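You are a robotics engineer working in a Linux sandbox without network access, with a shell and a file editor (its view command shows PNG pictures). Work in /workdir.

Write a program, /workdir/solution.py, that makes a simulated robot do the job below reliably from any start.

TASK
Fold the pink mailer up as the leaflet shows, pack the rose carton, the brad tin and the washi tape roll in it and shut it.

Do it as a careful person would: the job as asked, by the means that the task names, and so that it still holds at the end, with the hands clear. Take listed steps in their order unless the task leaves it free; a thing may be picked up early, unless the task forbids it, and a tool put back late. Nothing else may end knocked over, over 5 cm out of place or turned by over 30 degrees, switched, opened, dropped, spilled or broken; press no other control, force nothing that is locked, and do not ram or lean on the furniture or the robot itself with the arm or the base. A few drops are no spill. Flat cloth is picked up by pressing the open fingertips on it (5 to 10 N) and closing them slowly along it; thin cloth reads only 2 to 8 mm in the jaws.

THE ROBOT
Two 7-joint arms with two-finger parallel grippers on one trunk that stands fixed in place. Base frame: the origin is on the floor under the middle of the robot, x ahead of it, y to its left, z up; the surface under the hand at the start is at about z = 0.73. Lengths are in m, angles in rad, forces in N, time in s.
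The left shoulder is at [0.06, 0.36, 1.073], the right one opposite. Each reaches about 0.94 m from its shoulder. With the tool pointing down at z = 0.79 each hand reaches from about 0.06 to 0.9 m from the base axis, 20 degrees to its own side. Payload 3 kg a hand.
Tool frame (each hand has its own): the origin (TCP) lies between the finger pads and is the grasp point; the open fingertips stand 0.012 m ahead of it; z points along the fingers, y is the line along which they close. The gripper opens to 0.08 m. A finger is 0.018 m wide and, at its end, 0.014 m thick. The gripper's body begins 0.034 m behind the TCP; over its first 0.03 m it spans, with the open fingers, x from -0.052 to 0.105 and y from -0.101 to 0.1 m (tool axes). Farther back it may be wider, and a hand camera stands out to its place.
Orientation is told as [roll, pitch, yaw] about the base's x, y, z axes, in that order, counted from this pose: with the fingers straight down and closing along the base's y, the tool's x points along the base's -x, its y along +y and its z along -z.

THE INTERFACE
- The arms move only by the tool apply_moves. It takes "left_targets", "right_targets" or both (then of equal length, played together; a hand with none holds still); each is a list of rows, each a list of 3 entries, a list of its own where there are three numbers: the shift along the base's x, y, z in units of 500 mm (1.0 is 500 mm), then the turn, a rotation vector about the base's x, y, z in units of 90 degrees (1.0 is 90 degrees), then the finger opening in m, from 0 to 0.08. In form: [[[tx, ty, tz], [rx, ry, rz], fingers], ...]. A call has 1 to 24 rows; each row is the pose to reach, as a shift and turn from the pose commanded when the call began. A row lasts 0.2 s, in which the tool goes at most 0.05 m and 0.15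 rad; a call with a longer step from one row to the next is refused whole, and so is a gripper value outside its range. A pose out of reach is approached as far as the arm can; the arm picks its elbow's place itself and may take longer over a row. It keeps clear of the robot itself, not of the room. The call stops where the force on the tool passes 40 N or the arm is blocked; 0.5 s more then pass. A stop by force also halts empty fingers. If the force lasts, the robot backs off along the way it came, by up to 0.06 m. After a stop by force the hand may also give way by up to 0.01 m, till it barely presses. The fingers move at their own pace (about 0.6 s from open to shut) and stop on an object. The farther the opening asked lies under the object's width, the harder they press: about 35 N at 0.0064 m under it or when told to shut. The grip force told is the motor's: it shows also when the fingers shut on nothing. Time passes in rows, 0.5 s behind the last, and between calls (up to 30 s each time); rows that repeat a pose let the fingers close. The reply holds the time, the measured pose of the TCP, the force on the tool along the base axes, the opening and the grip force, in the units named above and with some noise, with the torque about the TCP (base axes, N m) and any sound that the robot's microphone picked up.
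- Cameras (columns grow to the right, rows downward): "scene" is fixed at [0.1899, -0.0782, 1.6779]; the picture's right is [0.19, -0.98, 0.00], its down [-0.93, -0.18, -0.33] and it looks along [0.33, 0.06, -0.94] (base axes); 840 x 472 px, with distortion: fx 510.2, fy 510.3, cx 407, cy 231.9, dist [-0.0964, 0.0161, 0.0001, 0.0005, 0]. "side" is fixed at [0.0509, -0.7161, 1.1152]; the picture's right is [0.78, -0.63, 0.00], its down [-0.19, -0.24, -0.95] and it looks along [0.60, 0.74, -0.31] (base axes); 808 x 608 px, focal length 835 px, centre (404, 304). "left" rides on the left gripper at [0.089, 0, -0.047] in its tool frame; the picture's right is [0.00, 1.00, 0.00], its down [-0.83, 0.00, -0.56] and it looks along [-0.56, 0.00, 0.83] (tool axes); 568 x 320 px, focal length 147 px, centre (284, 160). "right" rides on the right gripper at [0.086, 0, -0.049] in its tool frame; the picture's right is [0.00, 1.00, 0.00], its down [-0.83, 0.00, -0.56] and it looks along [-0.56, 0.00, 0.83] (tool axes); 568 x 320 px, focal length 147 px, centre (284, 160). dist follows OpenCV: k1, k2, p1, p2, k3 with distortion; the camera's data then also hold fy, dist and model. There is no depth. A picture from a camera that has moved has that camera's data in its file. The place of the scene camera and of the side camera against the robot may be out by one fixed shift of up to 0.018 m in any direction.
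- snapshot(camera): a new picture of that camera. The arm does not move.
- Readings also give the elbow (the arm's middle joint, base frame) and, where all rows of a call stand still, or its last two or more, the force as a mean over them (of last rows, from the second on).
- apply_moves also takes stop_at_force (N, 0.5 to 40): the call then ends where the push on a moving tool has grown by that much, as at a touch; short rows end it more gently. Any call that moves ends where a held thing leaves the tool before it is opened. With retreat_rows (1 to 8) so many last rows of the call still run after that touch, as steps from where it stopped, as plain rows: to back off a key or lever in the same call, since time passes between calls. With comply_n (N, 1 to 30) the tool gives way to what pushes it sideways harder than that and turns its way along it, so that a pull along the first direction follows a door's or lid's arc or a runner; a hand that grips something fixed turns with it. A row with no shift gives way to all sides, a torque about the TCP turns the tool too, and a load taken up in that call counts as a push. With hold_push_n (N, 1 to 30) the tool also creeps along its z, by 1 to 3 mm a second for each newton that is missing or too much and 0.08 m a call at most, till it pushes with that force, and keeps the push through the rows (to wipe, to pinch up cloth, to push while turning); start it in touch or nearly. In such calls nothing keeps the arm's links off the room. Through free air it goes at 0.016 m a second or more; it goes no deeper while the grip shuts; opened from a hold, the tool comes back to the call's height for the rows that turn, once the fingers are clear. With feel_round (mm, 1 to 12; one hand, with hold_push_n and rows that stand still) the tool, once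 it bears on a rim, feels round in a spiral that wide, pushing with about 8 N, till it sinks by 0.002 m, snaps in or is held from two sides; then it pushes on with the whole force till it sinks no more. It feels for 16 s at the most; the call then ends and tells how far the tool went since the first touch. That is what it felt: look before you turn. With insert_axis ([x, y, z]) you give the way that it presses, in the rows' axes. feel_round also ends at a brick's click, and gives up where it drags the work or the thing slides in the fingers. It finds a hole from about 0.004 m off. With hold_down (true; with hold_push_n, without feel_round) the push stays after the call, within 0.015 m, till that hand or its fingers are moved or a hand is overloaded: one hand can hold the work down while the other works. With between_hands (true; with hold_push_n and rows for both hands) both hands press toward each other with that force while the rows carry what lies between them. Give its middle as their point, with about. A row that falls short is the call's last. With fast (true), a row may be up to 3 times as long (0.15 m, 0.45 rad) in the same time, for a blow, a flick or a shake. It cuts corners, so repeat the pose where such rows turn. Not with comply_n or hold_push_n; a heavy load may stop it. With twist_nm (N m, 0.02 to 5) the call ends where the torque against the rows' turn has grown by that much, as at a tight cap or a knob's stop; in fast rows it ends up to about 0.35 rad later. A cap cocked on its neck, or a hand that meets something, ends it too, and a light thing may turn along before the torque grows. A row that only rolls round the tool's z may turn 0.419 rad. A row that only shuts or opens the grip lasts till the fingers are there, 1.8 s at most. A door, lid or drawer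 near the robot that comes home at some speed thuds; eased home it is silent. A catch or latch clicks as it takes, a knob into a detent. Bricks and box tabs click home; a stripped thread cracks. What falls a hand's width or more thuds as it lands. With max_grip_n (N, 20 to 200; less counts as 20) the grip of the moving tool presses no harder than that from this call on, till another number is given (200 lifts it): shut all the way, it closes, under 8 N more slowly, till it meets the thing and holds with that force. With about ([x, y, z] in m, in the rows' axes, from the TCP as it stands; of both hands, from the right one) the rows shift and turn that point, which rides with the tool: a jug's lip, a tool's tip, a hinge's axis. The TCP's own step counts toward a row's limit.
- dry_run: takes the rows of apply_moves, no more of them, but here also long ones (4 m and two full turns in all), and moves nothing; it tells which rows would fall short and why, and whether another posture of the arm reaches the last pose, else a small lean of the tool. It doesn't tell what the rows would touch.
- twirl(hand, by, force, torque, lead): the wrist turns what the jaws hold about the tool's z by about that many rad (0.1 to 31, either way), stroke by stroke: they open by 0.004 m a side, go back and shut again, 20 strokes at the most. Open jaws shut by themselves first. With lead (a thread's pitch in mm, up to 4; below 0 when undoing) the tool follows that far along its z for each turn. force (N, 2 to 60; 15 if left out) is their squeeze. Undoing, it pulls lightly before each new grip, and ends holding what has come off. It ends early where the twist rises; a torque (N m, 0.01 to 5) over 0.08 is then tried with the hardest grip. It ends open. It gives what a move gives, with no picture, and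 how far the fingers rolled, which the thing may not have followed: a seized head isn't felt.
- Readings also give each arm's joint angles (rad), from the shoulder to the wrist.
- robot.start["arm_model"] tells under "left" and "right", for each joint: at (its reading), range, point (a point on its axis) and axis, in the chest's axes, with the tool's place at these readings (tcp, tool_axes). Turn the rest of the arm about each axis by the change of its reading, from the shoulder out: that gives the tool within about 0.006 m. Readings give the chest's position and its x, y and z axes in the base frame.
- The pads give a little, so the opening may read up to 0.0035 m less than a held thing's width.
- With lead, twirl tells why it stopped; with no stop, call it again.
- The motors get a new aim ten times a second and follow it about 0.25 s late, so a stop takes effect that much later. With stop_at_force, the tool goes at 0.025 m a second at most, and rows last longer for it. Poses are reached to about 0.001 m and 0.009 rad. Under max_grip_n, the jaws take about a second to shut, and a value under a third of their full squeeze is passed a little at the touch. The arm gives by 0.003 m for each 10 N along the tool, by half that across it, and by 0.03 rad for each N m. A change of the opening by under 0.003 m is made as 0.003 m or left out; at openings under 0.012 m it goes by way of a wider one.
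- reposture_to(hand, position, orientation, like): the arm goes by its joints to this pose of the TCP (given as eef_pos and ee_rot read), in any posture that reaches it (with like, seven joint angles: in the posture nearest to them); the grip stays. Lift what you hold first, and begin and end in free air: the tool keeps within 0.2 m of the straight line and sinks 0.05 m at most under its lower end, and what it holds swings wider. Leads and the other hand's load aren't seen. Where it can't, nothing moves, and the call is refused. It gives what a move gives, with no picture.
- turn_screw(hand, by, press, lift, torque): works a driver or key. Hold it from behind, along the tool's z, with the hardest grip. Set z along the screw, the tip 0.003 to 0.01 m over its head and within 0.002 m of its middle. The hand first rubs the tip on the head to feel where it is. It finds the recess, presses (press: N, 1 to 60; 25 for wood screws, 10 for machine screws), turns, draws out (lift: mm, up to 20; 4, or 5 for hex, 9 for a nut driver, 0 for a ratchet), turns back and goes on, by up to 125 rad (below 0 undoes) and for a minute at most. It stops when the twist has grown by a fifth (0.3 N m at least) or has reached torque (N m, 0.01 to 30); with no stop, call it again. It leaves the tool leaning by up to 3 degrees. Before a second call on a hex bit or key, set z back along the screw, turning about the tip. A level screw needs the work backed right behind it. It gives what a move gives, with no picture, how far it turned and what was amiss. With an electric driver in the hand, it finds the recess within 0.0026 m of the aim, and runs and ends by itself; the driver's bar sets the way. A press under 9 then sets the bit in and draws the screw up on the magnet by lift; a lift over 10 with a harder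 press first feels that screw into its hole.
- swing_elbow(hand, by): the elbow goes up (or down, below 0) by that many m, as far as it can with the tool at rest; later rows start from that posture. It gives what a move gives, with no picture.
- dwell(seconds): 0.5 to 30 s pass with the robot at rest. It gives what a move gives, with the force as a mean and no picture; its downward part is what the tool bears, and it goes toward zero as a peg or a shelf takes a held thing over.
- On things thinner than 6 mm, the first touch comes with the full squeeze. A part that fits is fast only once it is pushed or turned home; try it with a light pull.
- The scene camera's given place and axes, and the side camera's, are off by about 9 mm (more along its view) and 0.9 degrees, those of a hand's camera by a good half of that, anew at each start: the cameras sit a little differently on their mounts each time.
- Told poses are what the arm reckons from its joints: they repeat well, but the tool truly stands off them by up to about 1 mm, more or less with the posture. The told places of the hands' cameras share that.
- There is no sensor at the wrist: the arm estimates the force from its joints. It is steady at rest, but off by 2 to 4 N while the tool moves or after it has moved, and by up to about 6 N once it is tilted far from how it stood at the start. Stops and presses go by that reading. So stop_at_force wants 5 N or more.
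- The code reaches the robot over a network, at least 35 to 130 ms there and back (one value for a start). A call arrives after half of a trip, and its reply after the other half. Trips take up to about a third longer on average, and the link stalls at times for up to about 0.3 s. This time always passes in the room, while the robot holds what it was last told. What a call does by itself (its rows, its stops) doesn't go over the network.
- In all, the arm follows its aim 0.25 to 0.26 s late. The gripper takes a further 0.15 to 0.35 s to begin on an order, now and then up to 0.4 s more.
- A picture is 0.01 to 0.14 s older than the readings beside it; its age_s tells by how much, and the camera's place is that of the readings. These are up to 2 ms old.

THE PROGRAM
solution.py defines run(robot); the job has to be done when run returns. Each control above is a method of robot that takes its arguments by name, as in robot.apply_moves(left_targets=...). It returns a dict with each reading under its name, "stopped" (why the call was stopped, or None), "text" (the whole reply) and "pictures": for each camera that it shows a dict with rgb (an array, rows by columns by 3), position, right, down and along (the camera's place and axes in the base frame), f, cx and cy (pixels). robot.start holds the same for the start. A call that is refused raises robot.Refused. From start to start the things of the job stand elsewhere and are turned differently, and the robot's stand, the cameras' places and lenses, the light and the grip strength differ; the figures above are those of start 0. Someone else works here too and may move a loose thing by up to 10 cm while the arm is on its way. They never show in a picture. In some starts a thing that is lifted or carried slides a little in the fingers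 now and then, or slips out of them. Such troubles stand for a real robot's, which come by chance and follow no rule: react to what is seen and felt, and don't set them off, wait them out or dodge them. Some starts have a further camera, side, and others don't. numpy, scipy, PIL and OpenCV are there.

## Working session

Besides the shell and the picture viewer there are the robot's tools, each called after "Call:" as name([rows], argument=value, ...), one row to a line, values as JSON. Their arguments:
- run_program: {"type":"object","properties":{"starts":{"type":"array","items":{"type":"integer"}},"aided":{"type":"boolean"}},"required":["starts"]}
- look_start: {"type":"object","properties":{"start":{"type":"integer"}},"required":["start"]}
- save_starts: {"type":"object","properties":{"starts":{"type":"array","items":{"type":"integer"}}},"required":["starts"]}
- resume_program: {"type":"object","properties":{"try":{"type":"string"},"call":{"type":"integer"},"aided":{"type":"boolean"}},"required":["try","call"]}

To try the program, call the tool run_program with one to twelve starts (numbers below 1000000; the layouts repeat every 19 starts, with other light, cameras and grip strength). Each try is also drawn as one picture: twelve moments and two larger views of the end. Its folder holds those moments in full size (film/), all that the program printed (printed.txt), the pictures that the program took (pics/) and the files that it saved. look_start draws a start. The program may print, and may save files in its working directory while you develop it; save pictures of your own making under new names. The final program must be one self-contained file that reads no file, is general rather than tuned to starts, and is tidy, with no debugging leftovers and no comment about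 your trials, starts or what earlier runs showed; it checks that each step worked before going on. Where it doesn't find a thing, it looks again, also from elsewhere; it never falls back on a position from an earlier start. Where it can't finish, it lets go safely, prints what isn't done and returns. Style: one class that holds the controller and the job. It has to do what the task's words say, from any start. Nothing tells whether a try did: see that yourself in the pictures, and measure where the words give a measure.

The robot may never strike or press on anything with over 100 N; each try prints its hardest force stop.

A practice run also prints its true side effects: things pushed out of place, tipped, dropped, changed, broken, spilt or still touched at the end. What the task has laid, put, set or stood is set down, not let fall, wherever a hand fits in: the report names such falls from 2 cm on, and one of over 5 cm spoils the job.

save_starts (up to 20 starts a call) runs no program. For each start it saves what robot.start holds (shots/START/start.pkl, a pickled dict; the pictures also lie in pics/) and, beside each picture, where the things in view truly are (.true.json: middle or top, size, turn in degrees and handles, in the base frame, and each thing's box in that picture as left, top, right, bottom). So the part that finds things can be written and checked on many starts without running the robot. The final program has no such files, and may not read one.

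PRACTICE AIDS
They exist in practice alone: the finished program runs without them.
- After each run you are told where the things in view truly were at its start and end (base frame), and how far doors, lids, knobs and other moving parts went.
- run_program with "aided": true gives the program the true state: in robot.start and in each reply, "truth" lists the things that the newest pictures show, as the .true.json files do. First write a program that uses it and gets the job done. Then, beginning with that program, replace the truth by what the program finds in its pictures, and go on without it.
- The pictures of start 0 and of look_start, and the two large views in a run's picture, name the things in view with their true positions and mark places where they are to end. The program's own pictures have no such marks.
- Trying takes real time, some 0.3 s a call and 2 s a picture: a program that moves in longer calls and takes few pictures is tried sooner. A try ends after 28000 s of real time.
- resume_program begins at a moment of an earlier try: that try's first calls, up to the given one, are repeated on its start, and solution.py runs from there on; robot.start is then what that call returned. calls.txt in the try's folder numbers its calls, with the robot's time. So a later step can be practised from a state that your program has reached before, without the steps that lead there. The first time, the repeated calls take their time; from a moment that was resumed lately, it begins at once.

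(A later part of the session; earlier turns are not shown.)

View /workdir/runs/079_start180/film.png

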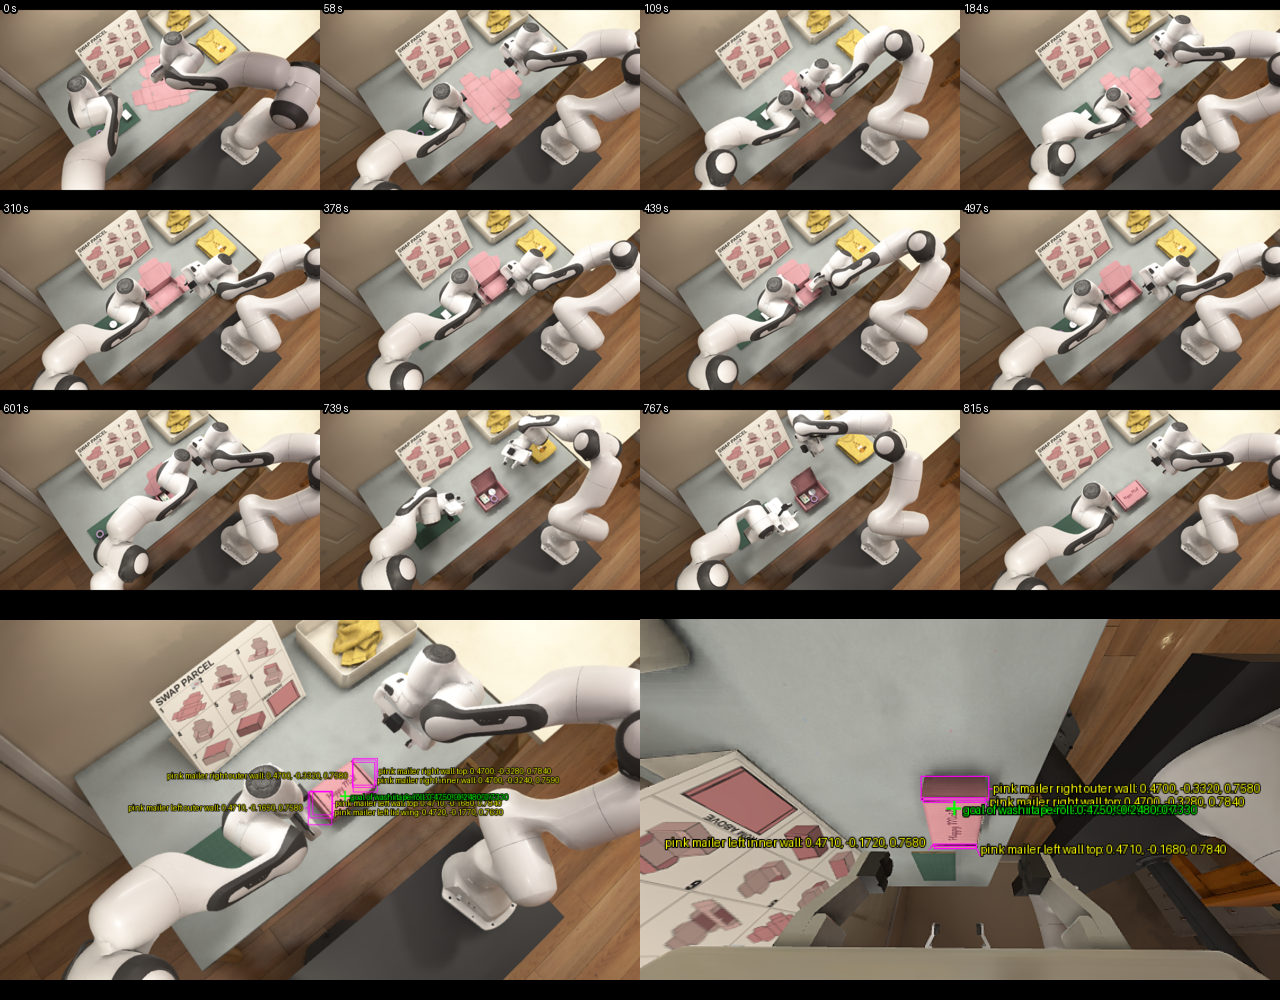

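```bash
cd /workdir; sed -n 60,110p runs/079_start180/calls.txt | tr '\n' ';'; echo; ls runs/079_start180/pics | head -40 | tr '\n' ' '; echo; ls runs/079_start180/film
```

```text
60 83.5 s apply_moves;61 84.3 s apply_moves;62 85.1 s apply_moves;63 85.9 s apply_moves;64 86.6 s apply_moves;65 87.4 s apply_moves;66 92.0 s apply_moves;67 95.1 s apply_moves;68 96.9 s apply_moves;69 101.0 s apply_moves;70 105.1 s apply_moves;71 105.9 s apply_moves;72 109.3 s apply_moves;73 110.0 s apply_moves;74 112.6 s apply_moves;75 113.8 s apply_moves;76 115.1 s reposture_to;77 116.4 s apply_moves;78 118.1 s reposture_to;79 118.8 s apply_moves;80 118.9 s snapshot;81 119.0 s snapshot;82 119.1 s snapshot;83 120.5 s reposture_to;84 121.3 s apply_moves;85 122.2 s reposture_to;86 123.0 s apply_moves;87 126.5 s reposture_to;88 127.8 s apply_moves;89 127.8 s snapshot;90 127.9 s snapshot;91 128.0 s snapshot;92 129.8 s apply_moves;93 131.9 s apply_moves;94 133.3 s apply_moves;95 134.3 s apply_moves;96 134.3 s snapshot;97 134.4 s snapshot;98 134.5 s snapshot;99 135.9 s apply_moves;100 138.8 s apply_moves;101 142.0 s reposture_to;102 143.4 s apply_moves;103 144.8 s reposture_to;104 145.5 s apply_moves;105 145.6 s snapshot;106 145.7 s snapshot;107 145.8 s snapshot;108 149.9 s apply_moves;109 150.7 s apply_moves;110 151.4 s apply_moves;
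000_left.json 000_left.png 000_right.json 000_right.png 000_scene.json 000_scene.png 000_side.json 000_side.png 008_left.json 008_left.png 009_right.json 009_right.png 010_scene.json 010_scene.png 012_left.json 012_left.png 013_right.json 013_right.png 016_left.json 016_left.png 017_right.json 017_right.png 019_left.json 019_left.png 020_right.json 020_right.png 027_left.json 027_left.png 029_right.json 029_right.png 030_scene.json 030_scene.png 044_left.json 044_left.png 045_right.json 045_right.png 046_scene.json 046_scene.png 052_left.json 052_left.png 
00_0s.png
01_58s.png
02_109s.png
03_184s.png
04_310s.png
05_378s.png
06_439s.png
07_497s.png
08_601s.png
09_739s.png
10_767s.png
11_815s.png
```

```bash
cd /workdir; cat dev/hook.py; cat dev/l.py; ls dev; ls runs | sed 's/_start.*//' | uniq -c | tail -20
```

```text
# ====================================================================== DEV HOOK (not in the final program)
import pickle, time, base64, traceback, zlib
np.set_printoptions(precision=1, suppress=True, linewidth=220)
TN = {'front': 'front wall', 'back': 'back wall', 'lid': 'lid', 'tuck': 'tuck flap'}
for _h in HANDS:
    TN.update({f'{_h} front ear': f'{_h} front ear', f'{_h} back ear': f'{_h} back ear', f'{_h} wing': f'{_h} lid wing',
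               f'{_h} outer': f'{_h} outer wall', f'{_h} top': f'{_h} wall top', f'{_h} inner': f'{_h} inner wall'})
import builtins
_LOG = open('log.txt', 'w', buffering=1)
def print(*a): builtins.print(*a, file=_LOG)
def short(n): return ''.join(w[0].upper() for w in n.split()[:-1]) + n.split()[-1][:3]
def pack_shot(shot):
    d = dict(shot); d['rgb'] = cv2.imencode('.png', shot['rgb'])[1].tobytes(); return d
class Proxy:
    def __init__(s, r): s.r, s.n, s.start, s.Refused, s.T, s.t, s.peak = r, 0, r.start, r.Refused, {}, 0, 0
    def __getattr__(s, name):
        def call(**k):
            s.n += 1
            rep = getattr(s.r, name)(**k)
            if name == 'snapshot':
                s.shot = rep['pictures'][k['camera']]; t = rep.get('truth') or []
                if isinstance(t, dict): t = [x for v in t.values() for x in (v.get('things', []) if isinstance(v, dict) else v if isinstance(v, list) else [])]
                s.T.update({x['name']: x for x in t})
            else:
                s.t = rep.get('clock', s.t)
                where = ' '.join('%s:%d' % (f.name, f.lineno) for f in traceback.extract_stack()[-6:-1] if f.name not in ('move', 'go', 'work', 'run', 'call', 'lift'))
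                if rep['stopped']: print('   #%d STOP %s [%s]' % (s.n, rep['stopped'][:150], where))
                if 'heard' in rep['text']: print('   #%d %s' % (s.n, rep['text'][rep['text'].index('heard'):][:50].split('\n')[0]))
                f = [np.linalg.norm(rep[h + '_ft_force']) for h in HANDS]
                if DEV.get('heights') and min(rep[h + '_eef_pos'][2] for h in HANDS) < .747: print('   #%d z' % s.n, [round(rep[h + '_eef_pos'][2] * 1000 - 742, 1) for h in HANDS], [np.round(rep[h + '_ft_force']).tolist() for h in HANDS])
                if DEV.get('trace') and any(t in where for t in DEV['trace'].split(',')): print('   #%d' % s.n, where.split()[-1], ' '.join('%s z%.1f o%.1f g%.0f %s' % (h[0], rep[h + '_eef_pos'][2] * 1000 - 730, rep[h + '_opening'] * 1000, rep[h + '_grasp_force'], np.round(rep[h + '_ft_force']).astype(int)) for h in HANDS))
                if DEV.get('joints') and any(t in where for t in DEV['joints'].split(',')): print('   #%d' % s.n, where.split()[-1], *[np.round(rep[h + '_joint angles'], 1) for h in HANDS])
                for h in HANDS:
                    q = np.array(rep[h + '_joint angles']); lim = np.array(s.start['arm_model'][h]['range']) if 'arm_model' in s.start else None
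                    m = np.minimum(q - lim[:, 0], lim[:, 1] - q) if lim is not None else [9]
                    if min(m) < .12: print('   #%d LIMIT %s j%d %.2f [%s]' % (s.n, h, np.argmin(m) + 1, min(m), where))
                if max(f) > 26 or 'hold_push_n' in k: print('   #%d force %s [%s]' % (s.n, np.round(f), where))
            return rep
        return call
class Dev(MailerPacker):
    def __init__(s, robot):
        p = Proxy(robot)
        if DEV.get('state'):
            eye = (robot.start.get('pictures') or {}).get('scene'); extra = 0
            if eye is None: eye = robot.snapshot(camera='scene')['pictures']['scene']; extra = 1
            st = pickle.loads(zlib.decompress(base64.b64decode(min(DEV['state'], key=lambda k: np.linalg.norm(np.subtract(k[0], eye['position'])))[1]))); p.n = st.pop('call') + extra; s.skip = st.pop('what')
            if st['obstacles'] is not None:
                b, c, _ = st['obstacles']; st['obstacles'] = b, c + np.dstack([*np.meshgrid(5. * np.arange(b.shape[1]), 5. * np.arange(b.shape[0])), np.zeros(b.shape)])
            s.__dict__.update(st); s.robot = p; s.pattern, s.rim = s.sample_pattern()
        else: super().__init__(p); s.skip = None
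        s.shots = []
    def picture(s, camera):
        v = super().picture(camera); s.shots.append((camera, pack_shot(s.robot.shot), v['hands'])); v['shot'] = s.shots[-1]; return v
    def truth(s, extra=('scene',)):
        if not DEV.get('aided'): return None
        for c in extra: s.robot.snapshot(camera=c)
        T = s.robot.T; b = T.get('pink mailer')
        box = None if b is None else vec(b['centre'][0] * 1000, b['centre'][1] * 1000, s.box[2] + wrap(b['yaw'] - s.box[2]) if s.box is not None else b['yaw'])
        return dict(box=box, tilt=b and b['tilt'], folds={k: T['pink mailer ' + n]['now'] for k, n in TN.items() if 'pink mailer ' + n in T},
                    things={n: vec(T[n]['centre'][0] * 1000, T[n]['centre'][1] * 1000, T[n]['yaw'], T[n]['centre'][2] * 1000 - 730, T[n]['tilt']) for n in THINGS if n in T})
    def dump(s, kind, **d): pickle.dump(dict(d, mounts=s.mounts, call=s.robot.n), open('%s_%04d.pkl' % (kind, s.robot.n), 'wb'))
    def peek(s, tag, *cams):
        s.robot.T = {}; t = s.truth(cams or ('scene', 'left', 'right'))
        if t: print('   peek', tag, '#%d' % s.robot.n, t['box'] - s.box, t['tilt'], ' '.join('%s %.*f' % (short(k), 1 if DEV.get('fine') else 0, v) for k, v in t['folds'].items() if abs(v) > 2 and re.search(DEV.get('only', ''), short(k))), s.force('left').round(), s.force('right').round(),
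                    *(['%s z%.1f o%.1f g%.0f' % (h[0], s.measured(h)[0][2], s.measured(h)[2], s.reading[h + '_grasp_force']) for h in HANDS] if DEV.get('fine') else []))
    def look(s, *loose, **k):
        s.robot.T = {}; s.shots = []; before = s.box.copy(), dict(s.folds); err = None; t0 = time.process_time()
        try: super().look(*loose, **k)
        except RuntimeError as e: err = e
        dt = time.process_time() - t0; t = s.truth(()); caller = traceback.extract_stack()[-2].name
        s.dump('look', shots=s.shots, before=before, after=(s.box.copy(), dict(s.folds)), loose=loose, kw=k, truth=t, caller=caller, locked=set(s.locked))
        line = '  #%d t=%.0f %s %.1fs q=%.2f %s' % (s.robot.n, s.robot.t, caller, dt, s.quality, 'FAILED' if err else '')
        if t and t['box'] is not None:
            d = s.box - t['box']; bad = {n: s.folds[n] - v for n, v in t['folds'].items() if abs(s.folds[n] - v) > 4}
            print(line, t['box'], 'tilt %d' % t['tilt'] if t['tilt'] else '', 'moved', t['box'] - before[0], 'err', d, '|', ' '.join('%s %.0f' % (short(n), t['folds'][n]) for n in (loose if len(loose) < 9 else t['folds']) if n in t['folds']), '|', ' '.join('%s %.0f%+.0f' % (short(n), t['folds'][n], e) for n, e in bad.items()))
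            if DEV.get('override') and (err or np.abs(d).max() > 3 or any(abs(e) > 7 for e in bad.values())):
                print('     OVERRIDE'); err = None; s.folds.update(t['folds'])
                if np.abs(d).max() > 2: s.box = t['box']
        else: print(line, s.box, 'moved', s.box - before[0], ' '.join('%s %.0f' % (short(n), s.folds[n]) for n in loose))
        if err: raise err
    def go(s, *a, **k):
        super().go(*a, **k); f = traceback.extract_stack()[-2]
        if f.name in DEV.get('peek', '').split(','): s.peek('%s:%d' % (f.name, f.lineno))
    def fit_model(s, *a, **k): s.quality = super().fit_model(*a, **k); return s.quality
    def find_blank(s):
        if s.skip: return
        s.quality = 0; t0 = time.process_time()
        try: super().find_blank()
        finally:
            t = s.truth(); s.dump('find', shots=s.shots, box=s.box, truth=t)
            print('found', s.box, 'q=%.2f' % s.quality, '%.0fs' % (time.process_time() - t0), t and t['box'], {k: v.round(1).tolist() for k, v in s.mounts.items()}, s.board)
    def spot_things(s, middle, size):
        old = dict(s.things); s.shots = []; super().spot_things(middle, size); s.robot.T = {}; t = s.truth(('left', 'scene'))
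        f = {n: v for n, v in s.things.items() if old.get(n) is not v}
        s.dump('spot', shots=s.shots, middle=middle, size=size, found=f, truth=t, box=s.box)
        near = {n: v for n, v in (t['things'] if t else {}).items() if np.abs(v[:2] - middle[:2]).max() < size / 2 - 20}
        def err(n, v):
            e = v - t['things'][n][:4] + vec(0, 0, 0, 10.25); e[2] = wrap(e[2], 180) * ('carton' in n); return e.round(1).tolist()
        print('  #%d spot %d' % (s.robot.n, size), ' '.join('%s %s%s' % (n.split()[-1], 'err%s' % err(n, v) if t and n in t['things'] else v.round().tolist(), ' in%s' % s.in_box(v).round() if s.inside(v) else '') for n, v in f.items()), *(['MISSING', [n for n in near if n not in f]] if set(near) - set(f) else []))
    def next_step(s):
        step = super().next_step()
        if not step: return
        what = step[0]; st = {k: v for k, v in s.__dict__.items() if k not in ('robot', 'pattern', 'rim', 'shots', 'skip')}
        st['reading'] = {k: v for k, v in st['reading'].items() if k not in ('pictures', 'truth')}
        pickle.dump(dict(st, call=s.robot.n, what=what), open('state_%04d_%s.pkl' % (s.robot.n, what.replace(' ', '_')), 'wb'))
        if DEV.get('until') == what: raise SystemExit
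        print('== #%d t=%.0f %s' % (s.robot.n, s.robot.t, what)); return step
    def recover(s):
        s.peek('trouble')
        if DEV.get('norecover'): raise SystemExit
        super().recover()
def run(robot):
    try: Dev(robot).run()
    except SystemExit: print('dev end')
    except Exception: print(traceback.format_exc())
    builtins.print(open('log.txt').read().split('\n')[-2][:150])
"""python3 dev/l.py RUN [all]  -> notable lines of each start's log"""
import sys,glob,re
for d in sorted(glob.glob('/workdir/runs/%s*'%sys.argv[1]),key=lambda d:int(d.split('start')[-1])):
    L=open(d+'/log.txt').read().split('\n'); print('#####',d.split('/')[-1])
    pat=sys.argv[2] if len(sys.argv)>2 else None
    for i,l in enumerate(L):
        nxt=L[i+1] if i+1<len(L) else ''
        l=re.sub(r' \(the readings.*?(\[|$)',r' \1',l); l=re.sub(r'; the commanded pose.*?(\[|$)',r' \1',l); l=re.sub(' +',' ',l)
        if pat:
            if re.search(pat,l): print(l[:230])
        elif 'OVERRIDE' in nxt or 'FAILED' in l or ('STOP' in l and 'left the tool' not in l) or 'trouble' in l or (l and l[0] not in ' =f') or l.startswith('fold'): print(l[:230])
b.py
bias.py
bias2.py
diff.py
dr.py
e1.py
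e10.py
e11.py
e12.py
e13.py
e14.py
e15.py
e16.py
e17.py
e18.py
e19.py
e2.py
e20.py
e21.py
e22.py
e23.py
e24.py
e25.py
e26.py
e27.py
e28.py
e3.py
e4.py
e5.py
e6.py
e7.py
e8.py
e9.py
fake.py
fin.py
fit2.py
fitcoll.py
geo.py
hook.py
kin.py
l.py
lib.py
m.py
mk.sh
model.py
off.py
rect.py
replay.py
rp.py
scene.py
scene2.py
shut.py
sp.py
sp2.py
sp3.py
sp4.py
stages.py
sub.py
t1.py
t2.py
t3.py
t4.py
t5.py
t6.py
t7.py
t8.py
v1.py
v2.py
x1.py
x2.py
x_wedge.py
xa.py
      1 059
      1 060
      4 061
     12 062
      1 063
      1 064
     10 065
     10 066
      1 067
     12 068
      6 069
     12 070
     12 071
     12 072
     12 073
     12 074
      1 076
     12 077
     12 078
     12 079
```

```bash
cd /workdir; for r in 070 071 072 073 077 078; do grep -H 'STOP' runs/${r}_*/log.txt | grep -v 'left the tool' | sed 's/(the readings[^[]*//; s/runs.//; s/.log.txt//; s/the force on the tool passed its limit//' | cut -c1-200; done; echo; cat runs/074*/printed.txt | grep -v 'is folded' | cut -c1-150
```

```text
070_start40:   #500 STOP stopped in row 17 (right hand):  at 40 N [flatten_wing:1380]
070_start46:   #443 STOP stopped in row 2 (left hand): the force on the tool changed by as much as was asked; the commanded pose now lies on the row's line, as far along as th [pack:1325 stow:1305 low
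070_start55:   #119 STOP stopped in row 8 (left hand):  at 40 N [raise_back:1028 prop_lid:989]
070_start55:   #331 STOP stopped in row 12 (left hand):  at 40 N [roll_side_in:1165 square_walls:1120]
070_start64:   #415 STOP stopped in row 6 (left hand): the force on the tool changed by as much as was asked; the commanded pose now lies on the row's line, as far along as th [pack:1325 stow:1300 set
071_start100:   #390 STOP stopped in row 4 (left hand): the force on the tool changed by as much as was asked; the commanded pose now lies on the row's line, as far along as th [pack:1330 stow:1302 pi
071_start100:   #526 STOP stopped in row 8 (left hand):  at 44 N [flatten_wing:1393]
071_start101:   #107 STOP stopped in row 16 (right hand):  at 40 N [raise_back:1030 prop_lid:989 feel_table:800]
071_start108:   #332 STOP stopped in row 1 (left hand):  at 40 N [roll_side_in:1171 seat:1150]
071_start109:   #119 STOP stopped in row 8 (left hand):  at 43 N [raise_back:1030 prop_lid:991]
071_start109:   #530 STOP stopped in row 9 (left hand):  at 43 N [flatten_wing:1393]
071_start111:   #27 STOP stopped in row 13 (left hand):  at 40 N [turn_blank:926 feel_table:800]
071_start111:   #423 STOP stopped in row 6 (left hand): the force on the tool changed by as much as was asked; the commanded pose now lies on the row's line, as far along as th [pack:1330 stow:1305 se
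071_start112:   #141 STOP stopped in row 6 (right hand):  at 54 N [raise_back:1035]
071_start112:   #175 STOP stopped in row 6 (right hand):  at 58 N [raise_back:1035]
071_start112:   #208 STOP stopped in row 6 (right hand):  at 54 N [raise_back:1035]
071_start112:   #242 STOP stopped in row 6 (right hand):  at 62 N [raise_back:1035]
071_start112:   #276 STOP stopped in row 6 (right hand):  at 56 N [raise_back:1035]
071_start112:   #310 STOP stopped in row 6 (right hand):  at 54 N [raise_back:1035]
071_start115:   #126 STOP stopped in row 8 (left hand):  at 40 N [raise_back:1030 prop_lid:991]
071_start116:   #488 STOP stopped in row 4 (left hand):  at 43 N [flatten_wing:1393]
071_start117:   #544 STOP stopped in row 14 (right hand):  at 48 N [shut_lid:1450 tuck_in:1438]
072_start123:   #284 STOP stopped in row 1 (left hand):  at 40 N [roll_side_in:1171 square_walls:1127 bear_down:292]
072_start135:   #27 STOP stopped in row 13 (left hand):  at 40 N [turn_blank:930 feel_table:804]
072_start136:   #398 STOP stopped in row 4 (left hand): the force on the tool changed by as much as was asked; the commanded pose now lies on the row's line, as far along as th [pack:1332 stow:1304 pi
072_start136:   #430 STOP stopped in row 3 (left hand): the force on the tool changed by as much as was asked; the commanded pose now lies on the row's line, as far along as th [pack:1332 stow:1304 pi
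072_start136:   #462 STOP stopped in row 3 (left hand): the force on the tool changed by as much as was asked; the commanded pose now lies on the row's line, as far along as th [pack:1332 stow:1304 pi
072_start136:   #494 STOP stopped in row 4 (left hand): the force on the tool changed by as much as was asked; the commanded pose now lies on the row's line, as far along as th [pack:1332 stow:1304 pi
072_start136:   #526 STOP stopped in row 4 (left hand): the force on the tool changed by as much as was asked; the commanded pose now lies on the row's line, as far along as th [pack:1332 stow:1304 pi
072_start136:   #558 STOP stopped in row 3 (left hand): the force on the tool changed by as much as was asked; the commanded pose now lies on the row's line, as far along as th [pack:1332 stow:1304 pi
073_start121:   #305 STOP stopped in row 5 (left hand):  at 40 N [roll_side_in:1177]
073_start126:   #105 STOP stopped in row 8 (left hand):  at 40 N [raise_back:1037 prop_lid:998]
073_start126:   #389 STOP stopped in row 2 (left hand):  at 40 N [roll_side_in:1177]
073_start126:   #393 STOP stopped in row 7 (left hand):  at 40 N [roll_side_in:1177]
073_start136:   #306 STOP stopped in row 11 (left hand):  at 40 N [roll_side_in:1174 square_walls:1129]
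073_start137:   #281 STOP stopped in row 4 (left hand):  at 40 N [roll_side_in:1177]
073_start138:   #388 STOP stopped in row 4 (left hand): the force on the tool changed by as much as was asked; the commanded pose now lies on the row's line, as far along as th [pack:1355 stow:1326 pi
073_start156:   #66 STOP stopped in row 17 (right hand):  at 40 N [raise_front:967]
073_start156:   #71 STOP stopped in row 8 (right hand):  at 40 N [recover:1691 recover:1504 let_go:1500]
073_start156:   #127 STOP stopped in row 9 (left hand):  at 40 N [raise_back:1037 prop_lid:998]
077_start160:   #120 STOP stopped in row 8 (left hand):  at 40 N [raise_back:1040 prop_lid:1001 _fine:1749]
077_start160:   #626 STOP stopped in row 9 (left hand):  at 47 N [flatten_wing:1411 _fine:1749]
077_start161:   #104 STOP stopped in row 8 (left hand):  at 40 N [raise_back:1040 prop_lid:1001 _fine:1749]
077_start162:   #27 STOP stopped in row 13 (left hand):  at 47 N [turn_blank:934 feel_table:804]
077_start162:   #255 STOP stopped in row 23 (left hand):  at 42 N [fold_ears:1084 _fine:1749]
077_start162:   #581 STOP stopped in row 6 (left hand):  at 45 N [flatten_wing:1411 _fine:1749]
077_start162:   #612 STOP stopped in row 16 (right hand):  at 40 N [flatten_wing:1404 _fine:1749]
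077_start162:   #729 STOP stopped in row 1 (right hand):  at 40 N [shut_lid:1516 press_down:287 creep:277]
077_start162:   #755 STOP stopped in row 1 (right hand):  at 44 N [shut_lid:1516 press_down:287 creep:277]
077_start162:   #781 STOP stopped in row 1 (right hand):  at 42 N [shut_lid:1516 press_down:287 creep:277]
077_start162:   #807 STOP stopped in row 1 (right hand):  at 42 N [shut_lid:1516 press_down:287 creep:277]
077_start162:   #833 STOP stopped in row 1 (right hand):  at 43 N [shut_lid:1516 press_down:287 creep:277]
077_start162:   #858 STOP stopped in row 1 (right hand):  at 40 N [shut_lid:1516 press_down:287 creep:277]
077_start163:   #67 STOP stopped in row 17 (right hand):  at 48 N [raise_front:969 _fine:1749]
077_start164:   #528 STOP stopped in row 10 (left hand):  at 50 N [shut_lid:1511 tuck_in:1499 _fine:1749]
077_start167:   #479 STOP stopped in row 6 (left hand):  at 44 N [flatten_wing:1411 _fine:1749]
077_start169:   #27 STOP stopped in row 13 (right hand):  at 40 N [turn_blank:934 feel_table:804]
077_start170:   #301 STOP stopped in row 3 (left hand):  at 40 N [roll_side_in:1183 _fine:1749]
078_start117:   #47 STOP stopped in row 13 (right hand):  at 40 N [turn_blank:934 feel_table:804]
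078_start161:   #425 STOP stopped in row 2 (left hand): the force on the tool changed by as much as was asked; the commanded pose now lies on the row's line, as far along as th [pack:1366 stow:1347 pu
078_start161:   #462 STOP stopped in row 3 (left hand): the force on the tool changed by as much as was asked; the commanded pose now lies on the row's line, as far along as th [pack:1366 stow:1347 pu
078_start162:   #305 STOP stopped in row 14 (left hand):  at 40 N [roll_side_in:1183 _fine:1755]
078_start164:   #129 STOP stopped in row 4 (left hand):  at 40 N [raise_back:1049 let_up:823]
078_start164:   #389 STOP stopped in row 4 (left hand): the force on the tool changed by as much as was asked; the commanded pose now lies on the row's line, as far along as th [pack:1366 stow:1340 pu
078_start167:   #66 STOP stopped in row 18 (right hand):  at 44 N [raise_front:969 _fine:1755]

While trying to roll the left wall in: the mailer is not seen as expected
Not done: could not shut the lid
While trying to pack the brad tin: the jaws did not close on the brad tin
While trying to turn the blank: stopped in row 13 (right hand): the force on the tool passed its limit at 43 N (the readings are from after the stop);
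While trying to pack the washi tape roll: the jaws did not close on the washi tape roll
While trying to raise the back wall: stopped in row 8 (left hand): the force on the tool passed its limit at 40 N (the readings are from after the sto
While trying to raise the back wall: stopped in row 16 (right hand): the force on the tool passed its limit at 40 N (the readings are from after the s
While trying to raise the back wall: the lid did not stay up
While trying to raise the back wall: an arm fell short of its aim
```

```bash
cd /workdir; for r in 072 073 077 078; do grep -H 'force \[' runs/${r}_*/log.txt | grep -v 'bear_down' | sed 's/runs.//; s/.log.txt//' | cut -c1-160; done | awk '{k=$0; sub(/.*\] \[/,"",k); gsub(/:[0-9]+/,"",k); c[k]++} END{for(k in c) print c[k], k}' | sort -rn | head -30; grep -H 'force \[.*raise_front' runs/07[2378]*/log.txt | cut -c6-140 | head -40; grep -H 'While' runs/07[0-8]*/log.txt | sed 's/.*While/While/; s/row [0-9]*//; s/(the readings.*//' | sort | uniq -c | sort -rn
```

```text
11 shut_lid press_down creep]
7 raise_back _fine]
4 raise_back]
2 shut_lid _fine]
2 flatten_wing _fine]
      8 While trying to pack the rose carton: the fingers did not get down beside the rose carton
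      7 While trying to raise the back wall: stopped in  (left hand): the force on the tool passed its limit at 40 N 
      6 While trying to pack the washi tape roll: the washi tape roll was not found
      5 While trying to pack the brad tin: stopped in  (left hand): the held thing left the tool; the commanded pose is now the measured one
      3 While trying to roll the right wall in: stopped in  (left hand): the force on the tool passed its limit at 40 N 
      3 While trying to raise the back wall: stopped in  (right hand): the force on the tool passed its limit at 54 N 
      3 While trying to pack the rose carton: stopped in  (left hand): the held thing left the tool; the commanded pose is now the measured one
      2 While trying to turn the blank: stopped in  (right hand): the force on the tool passed its limit at 40 N 
      2 While trying to turn the blank: stopped in  (left hand): the force on the tool passed its limit at 40 N 
      2 While trying to shut the lid: stopped in  (right hand): the force on the tool passed its limit at 42 N 
      2 While trying to shut the lid: stopped in  (right hand): the force on the tool passed its limit at 40 N 
      2 While trying to set the box out: an arm fell short of its aim
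      2 While trying to pack the brad tin: the brad tin is no longer where it was
      2 While trying to fold the flaps: stopped in  (left hand): the force on the tool passed its limit at 43 N 
      1 While trying to turn the blank: stopped in  (left hand): the force on the tool passed its limit at 47 N 
      1 While trying to shut the lid: stopped in  (right hand): the force on the tool passed its limit at 48 N 
      1 While trying to shut the lid: stopped in  (right hand): the force on the tool passed its limit at 44 N 
      1 While trying to shut the lid: stopped in  (right hand): the force on the tool passed its limit at 43 N 
      1 While trying to shut the lid: stopped in  (left hand): the force on the tool passed its limit at 50 N 
      1 While trying to roll the left wall in: the mailer is not seen as expected
      1 While trying to roll the left wall in: stopped in  (left hand): the force on the tool passed its limit at 40 N 
      1 While trying to raise the front wall: stopped in  (right hand): the force on the tool passed its limit at 48 N 
      1 While trying to raise the front wall: stopped in  (right hand): the force on the tool passed its limit at 44 N 
      1 While trying to raise the front wall: stopped in  (right hand): the force on the tool passed its limit at 40 N 
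      1 While trying to raise the back wall: the lid did not stay up
      1 While trying to raise the back wall: stopped in  (right hand): the force on the tool passed its limit at 62 N 
      1 While trying to raise the back wall: stopped in  (right hand): the force on the tool passed its limit at 58 N 
      1 While trying to raise the back wall: stopped in  (right hand): the force on the tool passed its limit at 56 N 
      1 While trying to raise the back wall: stopped in  (right hand): the force on the tool passed its limit at 40 N 
      1 While trying to raise the back wall: stopped in  (left hand): the force on the tool passed its limit at 43 N 
      1 While trying to raise the back wall: an arm fell short of its aim
      1 While trying to pack the washi tape roll: the jaws did not close on the washi tape roll
      1 While trying to pack the washi tape roll: stopped in  (left hand): the held thing left the tool; the commanded pose is now the measured one
      1 While trying to pack the rose carton: the rose carton did not get down into the box
      1 While trying to fold the wings: stopped in  (right hand): the force on the tool passed its limit at 40 N 
      1 While trying to fold the wings: stopped in  (left hand): the force on the tool passed its limit at 47 N 
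      1 While trying to fold the wings: stopped in  (left hand): the force on the tool passed its limit at 45 N 
      1 While trying to fold the wings: stopped in  (left hand): the force on the tool passed its limit at 44 N 
      1 While trying to fold the left ears in: stopped in  (left hand): the force on the tool passed its limit at 42 N 
      1 While trying to fold the flaps: stopped in  (right hand): the force on the tool passed its limit at 40 N 
      1 While trying to fold the flaps: stopped in  (left hand): the force on the tool passed its limit at 44 N 
      1 While trying to fold the flaps: an arm fell short of its aim
```

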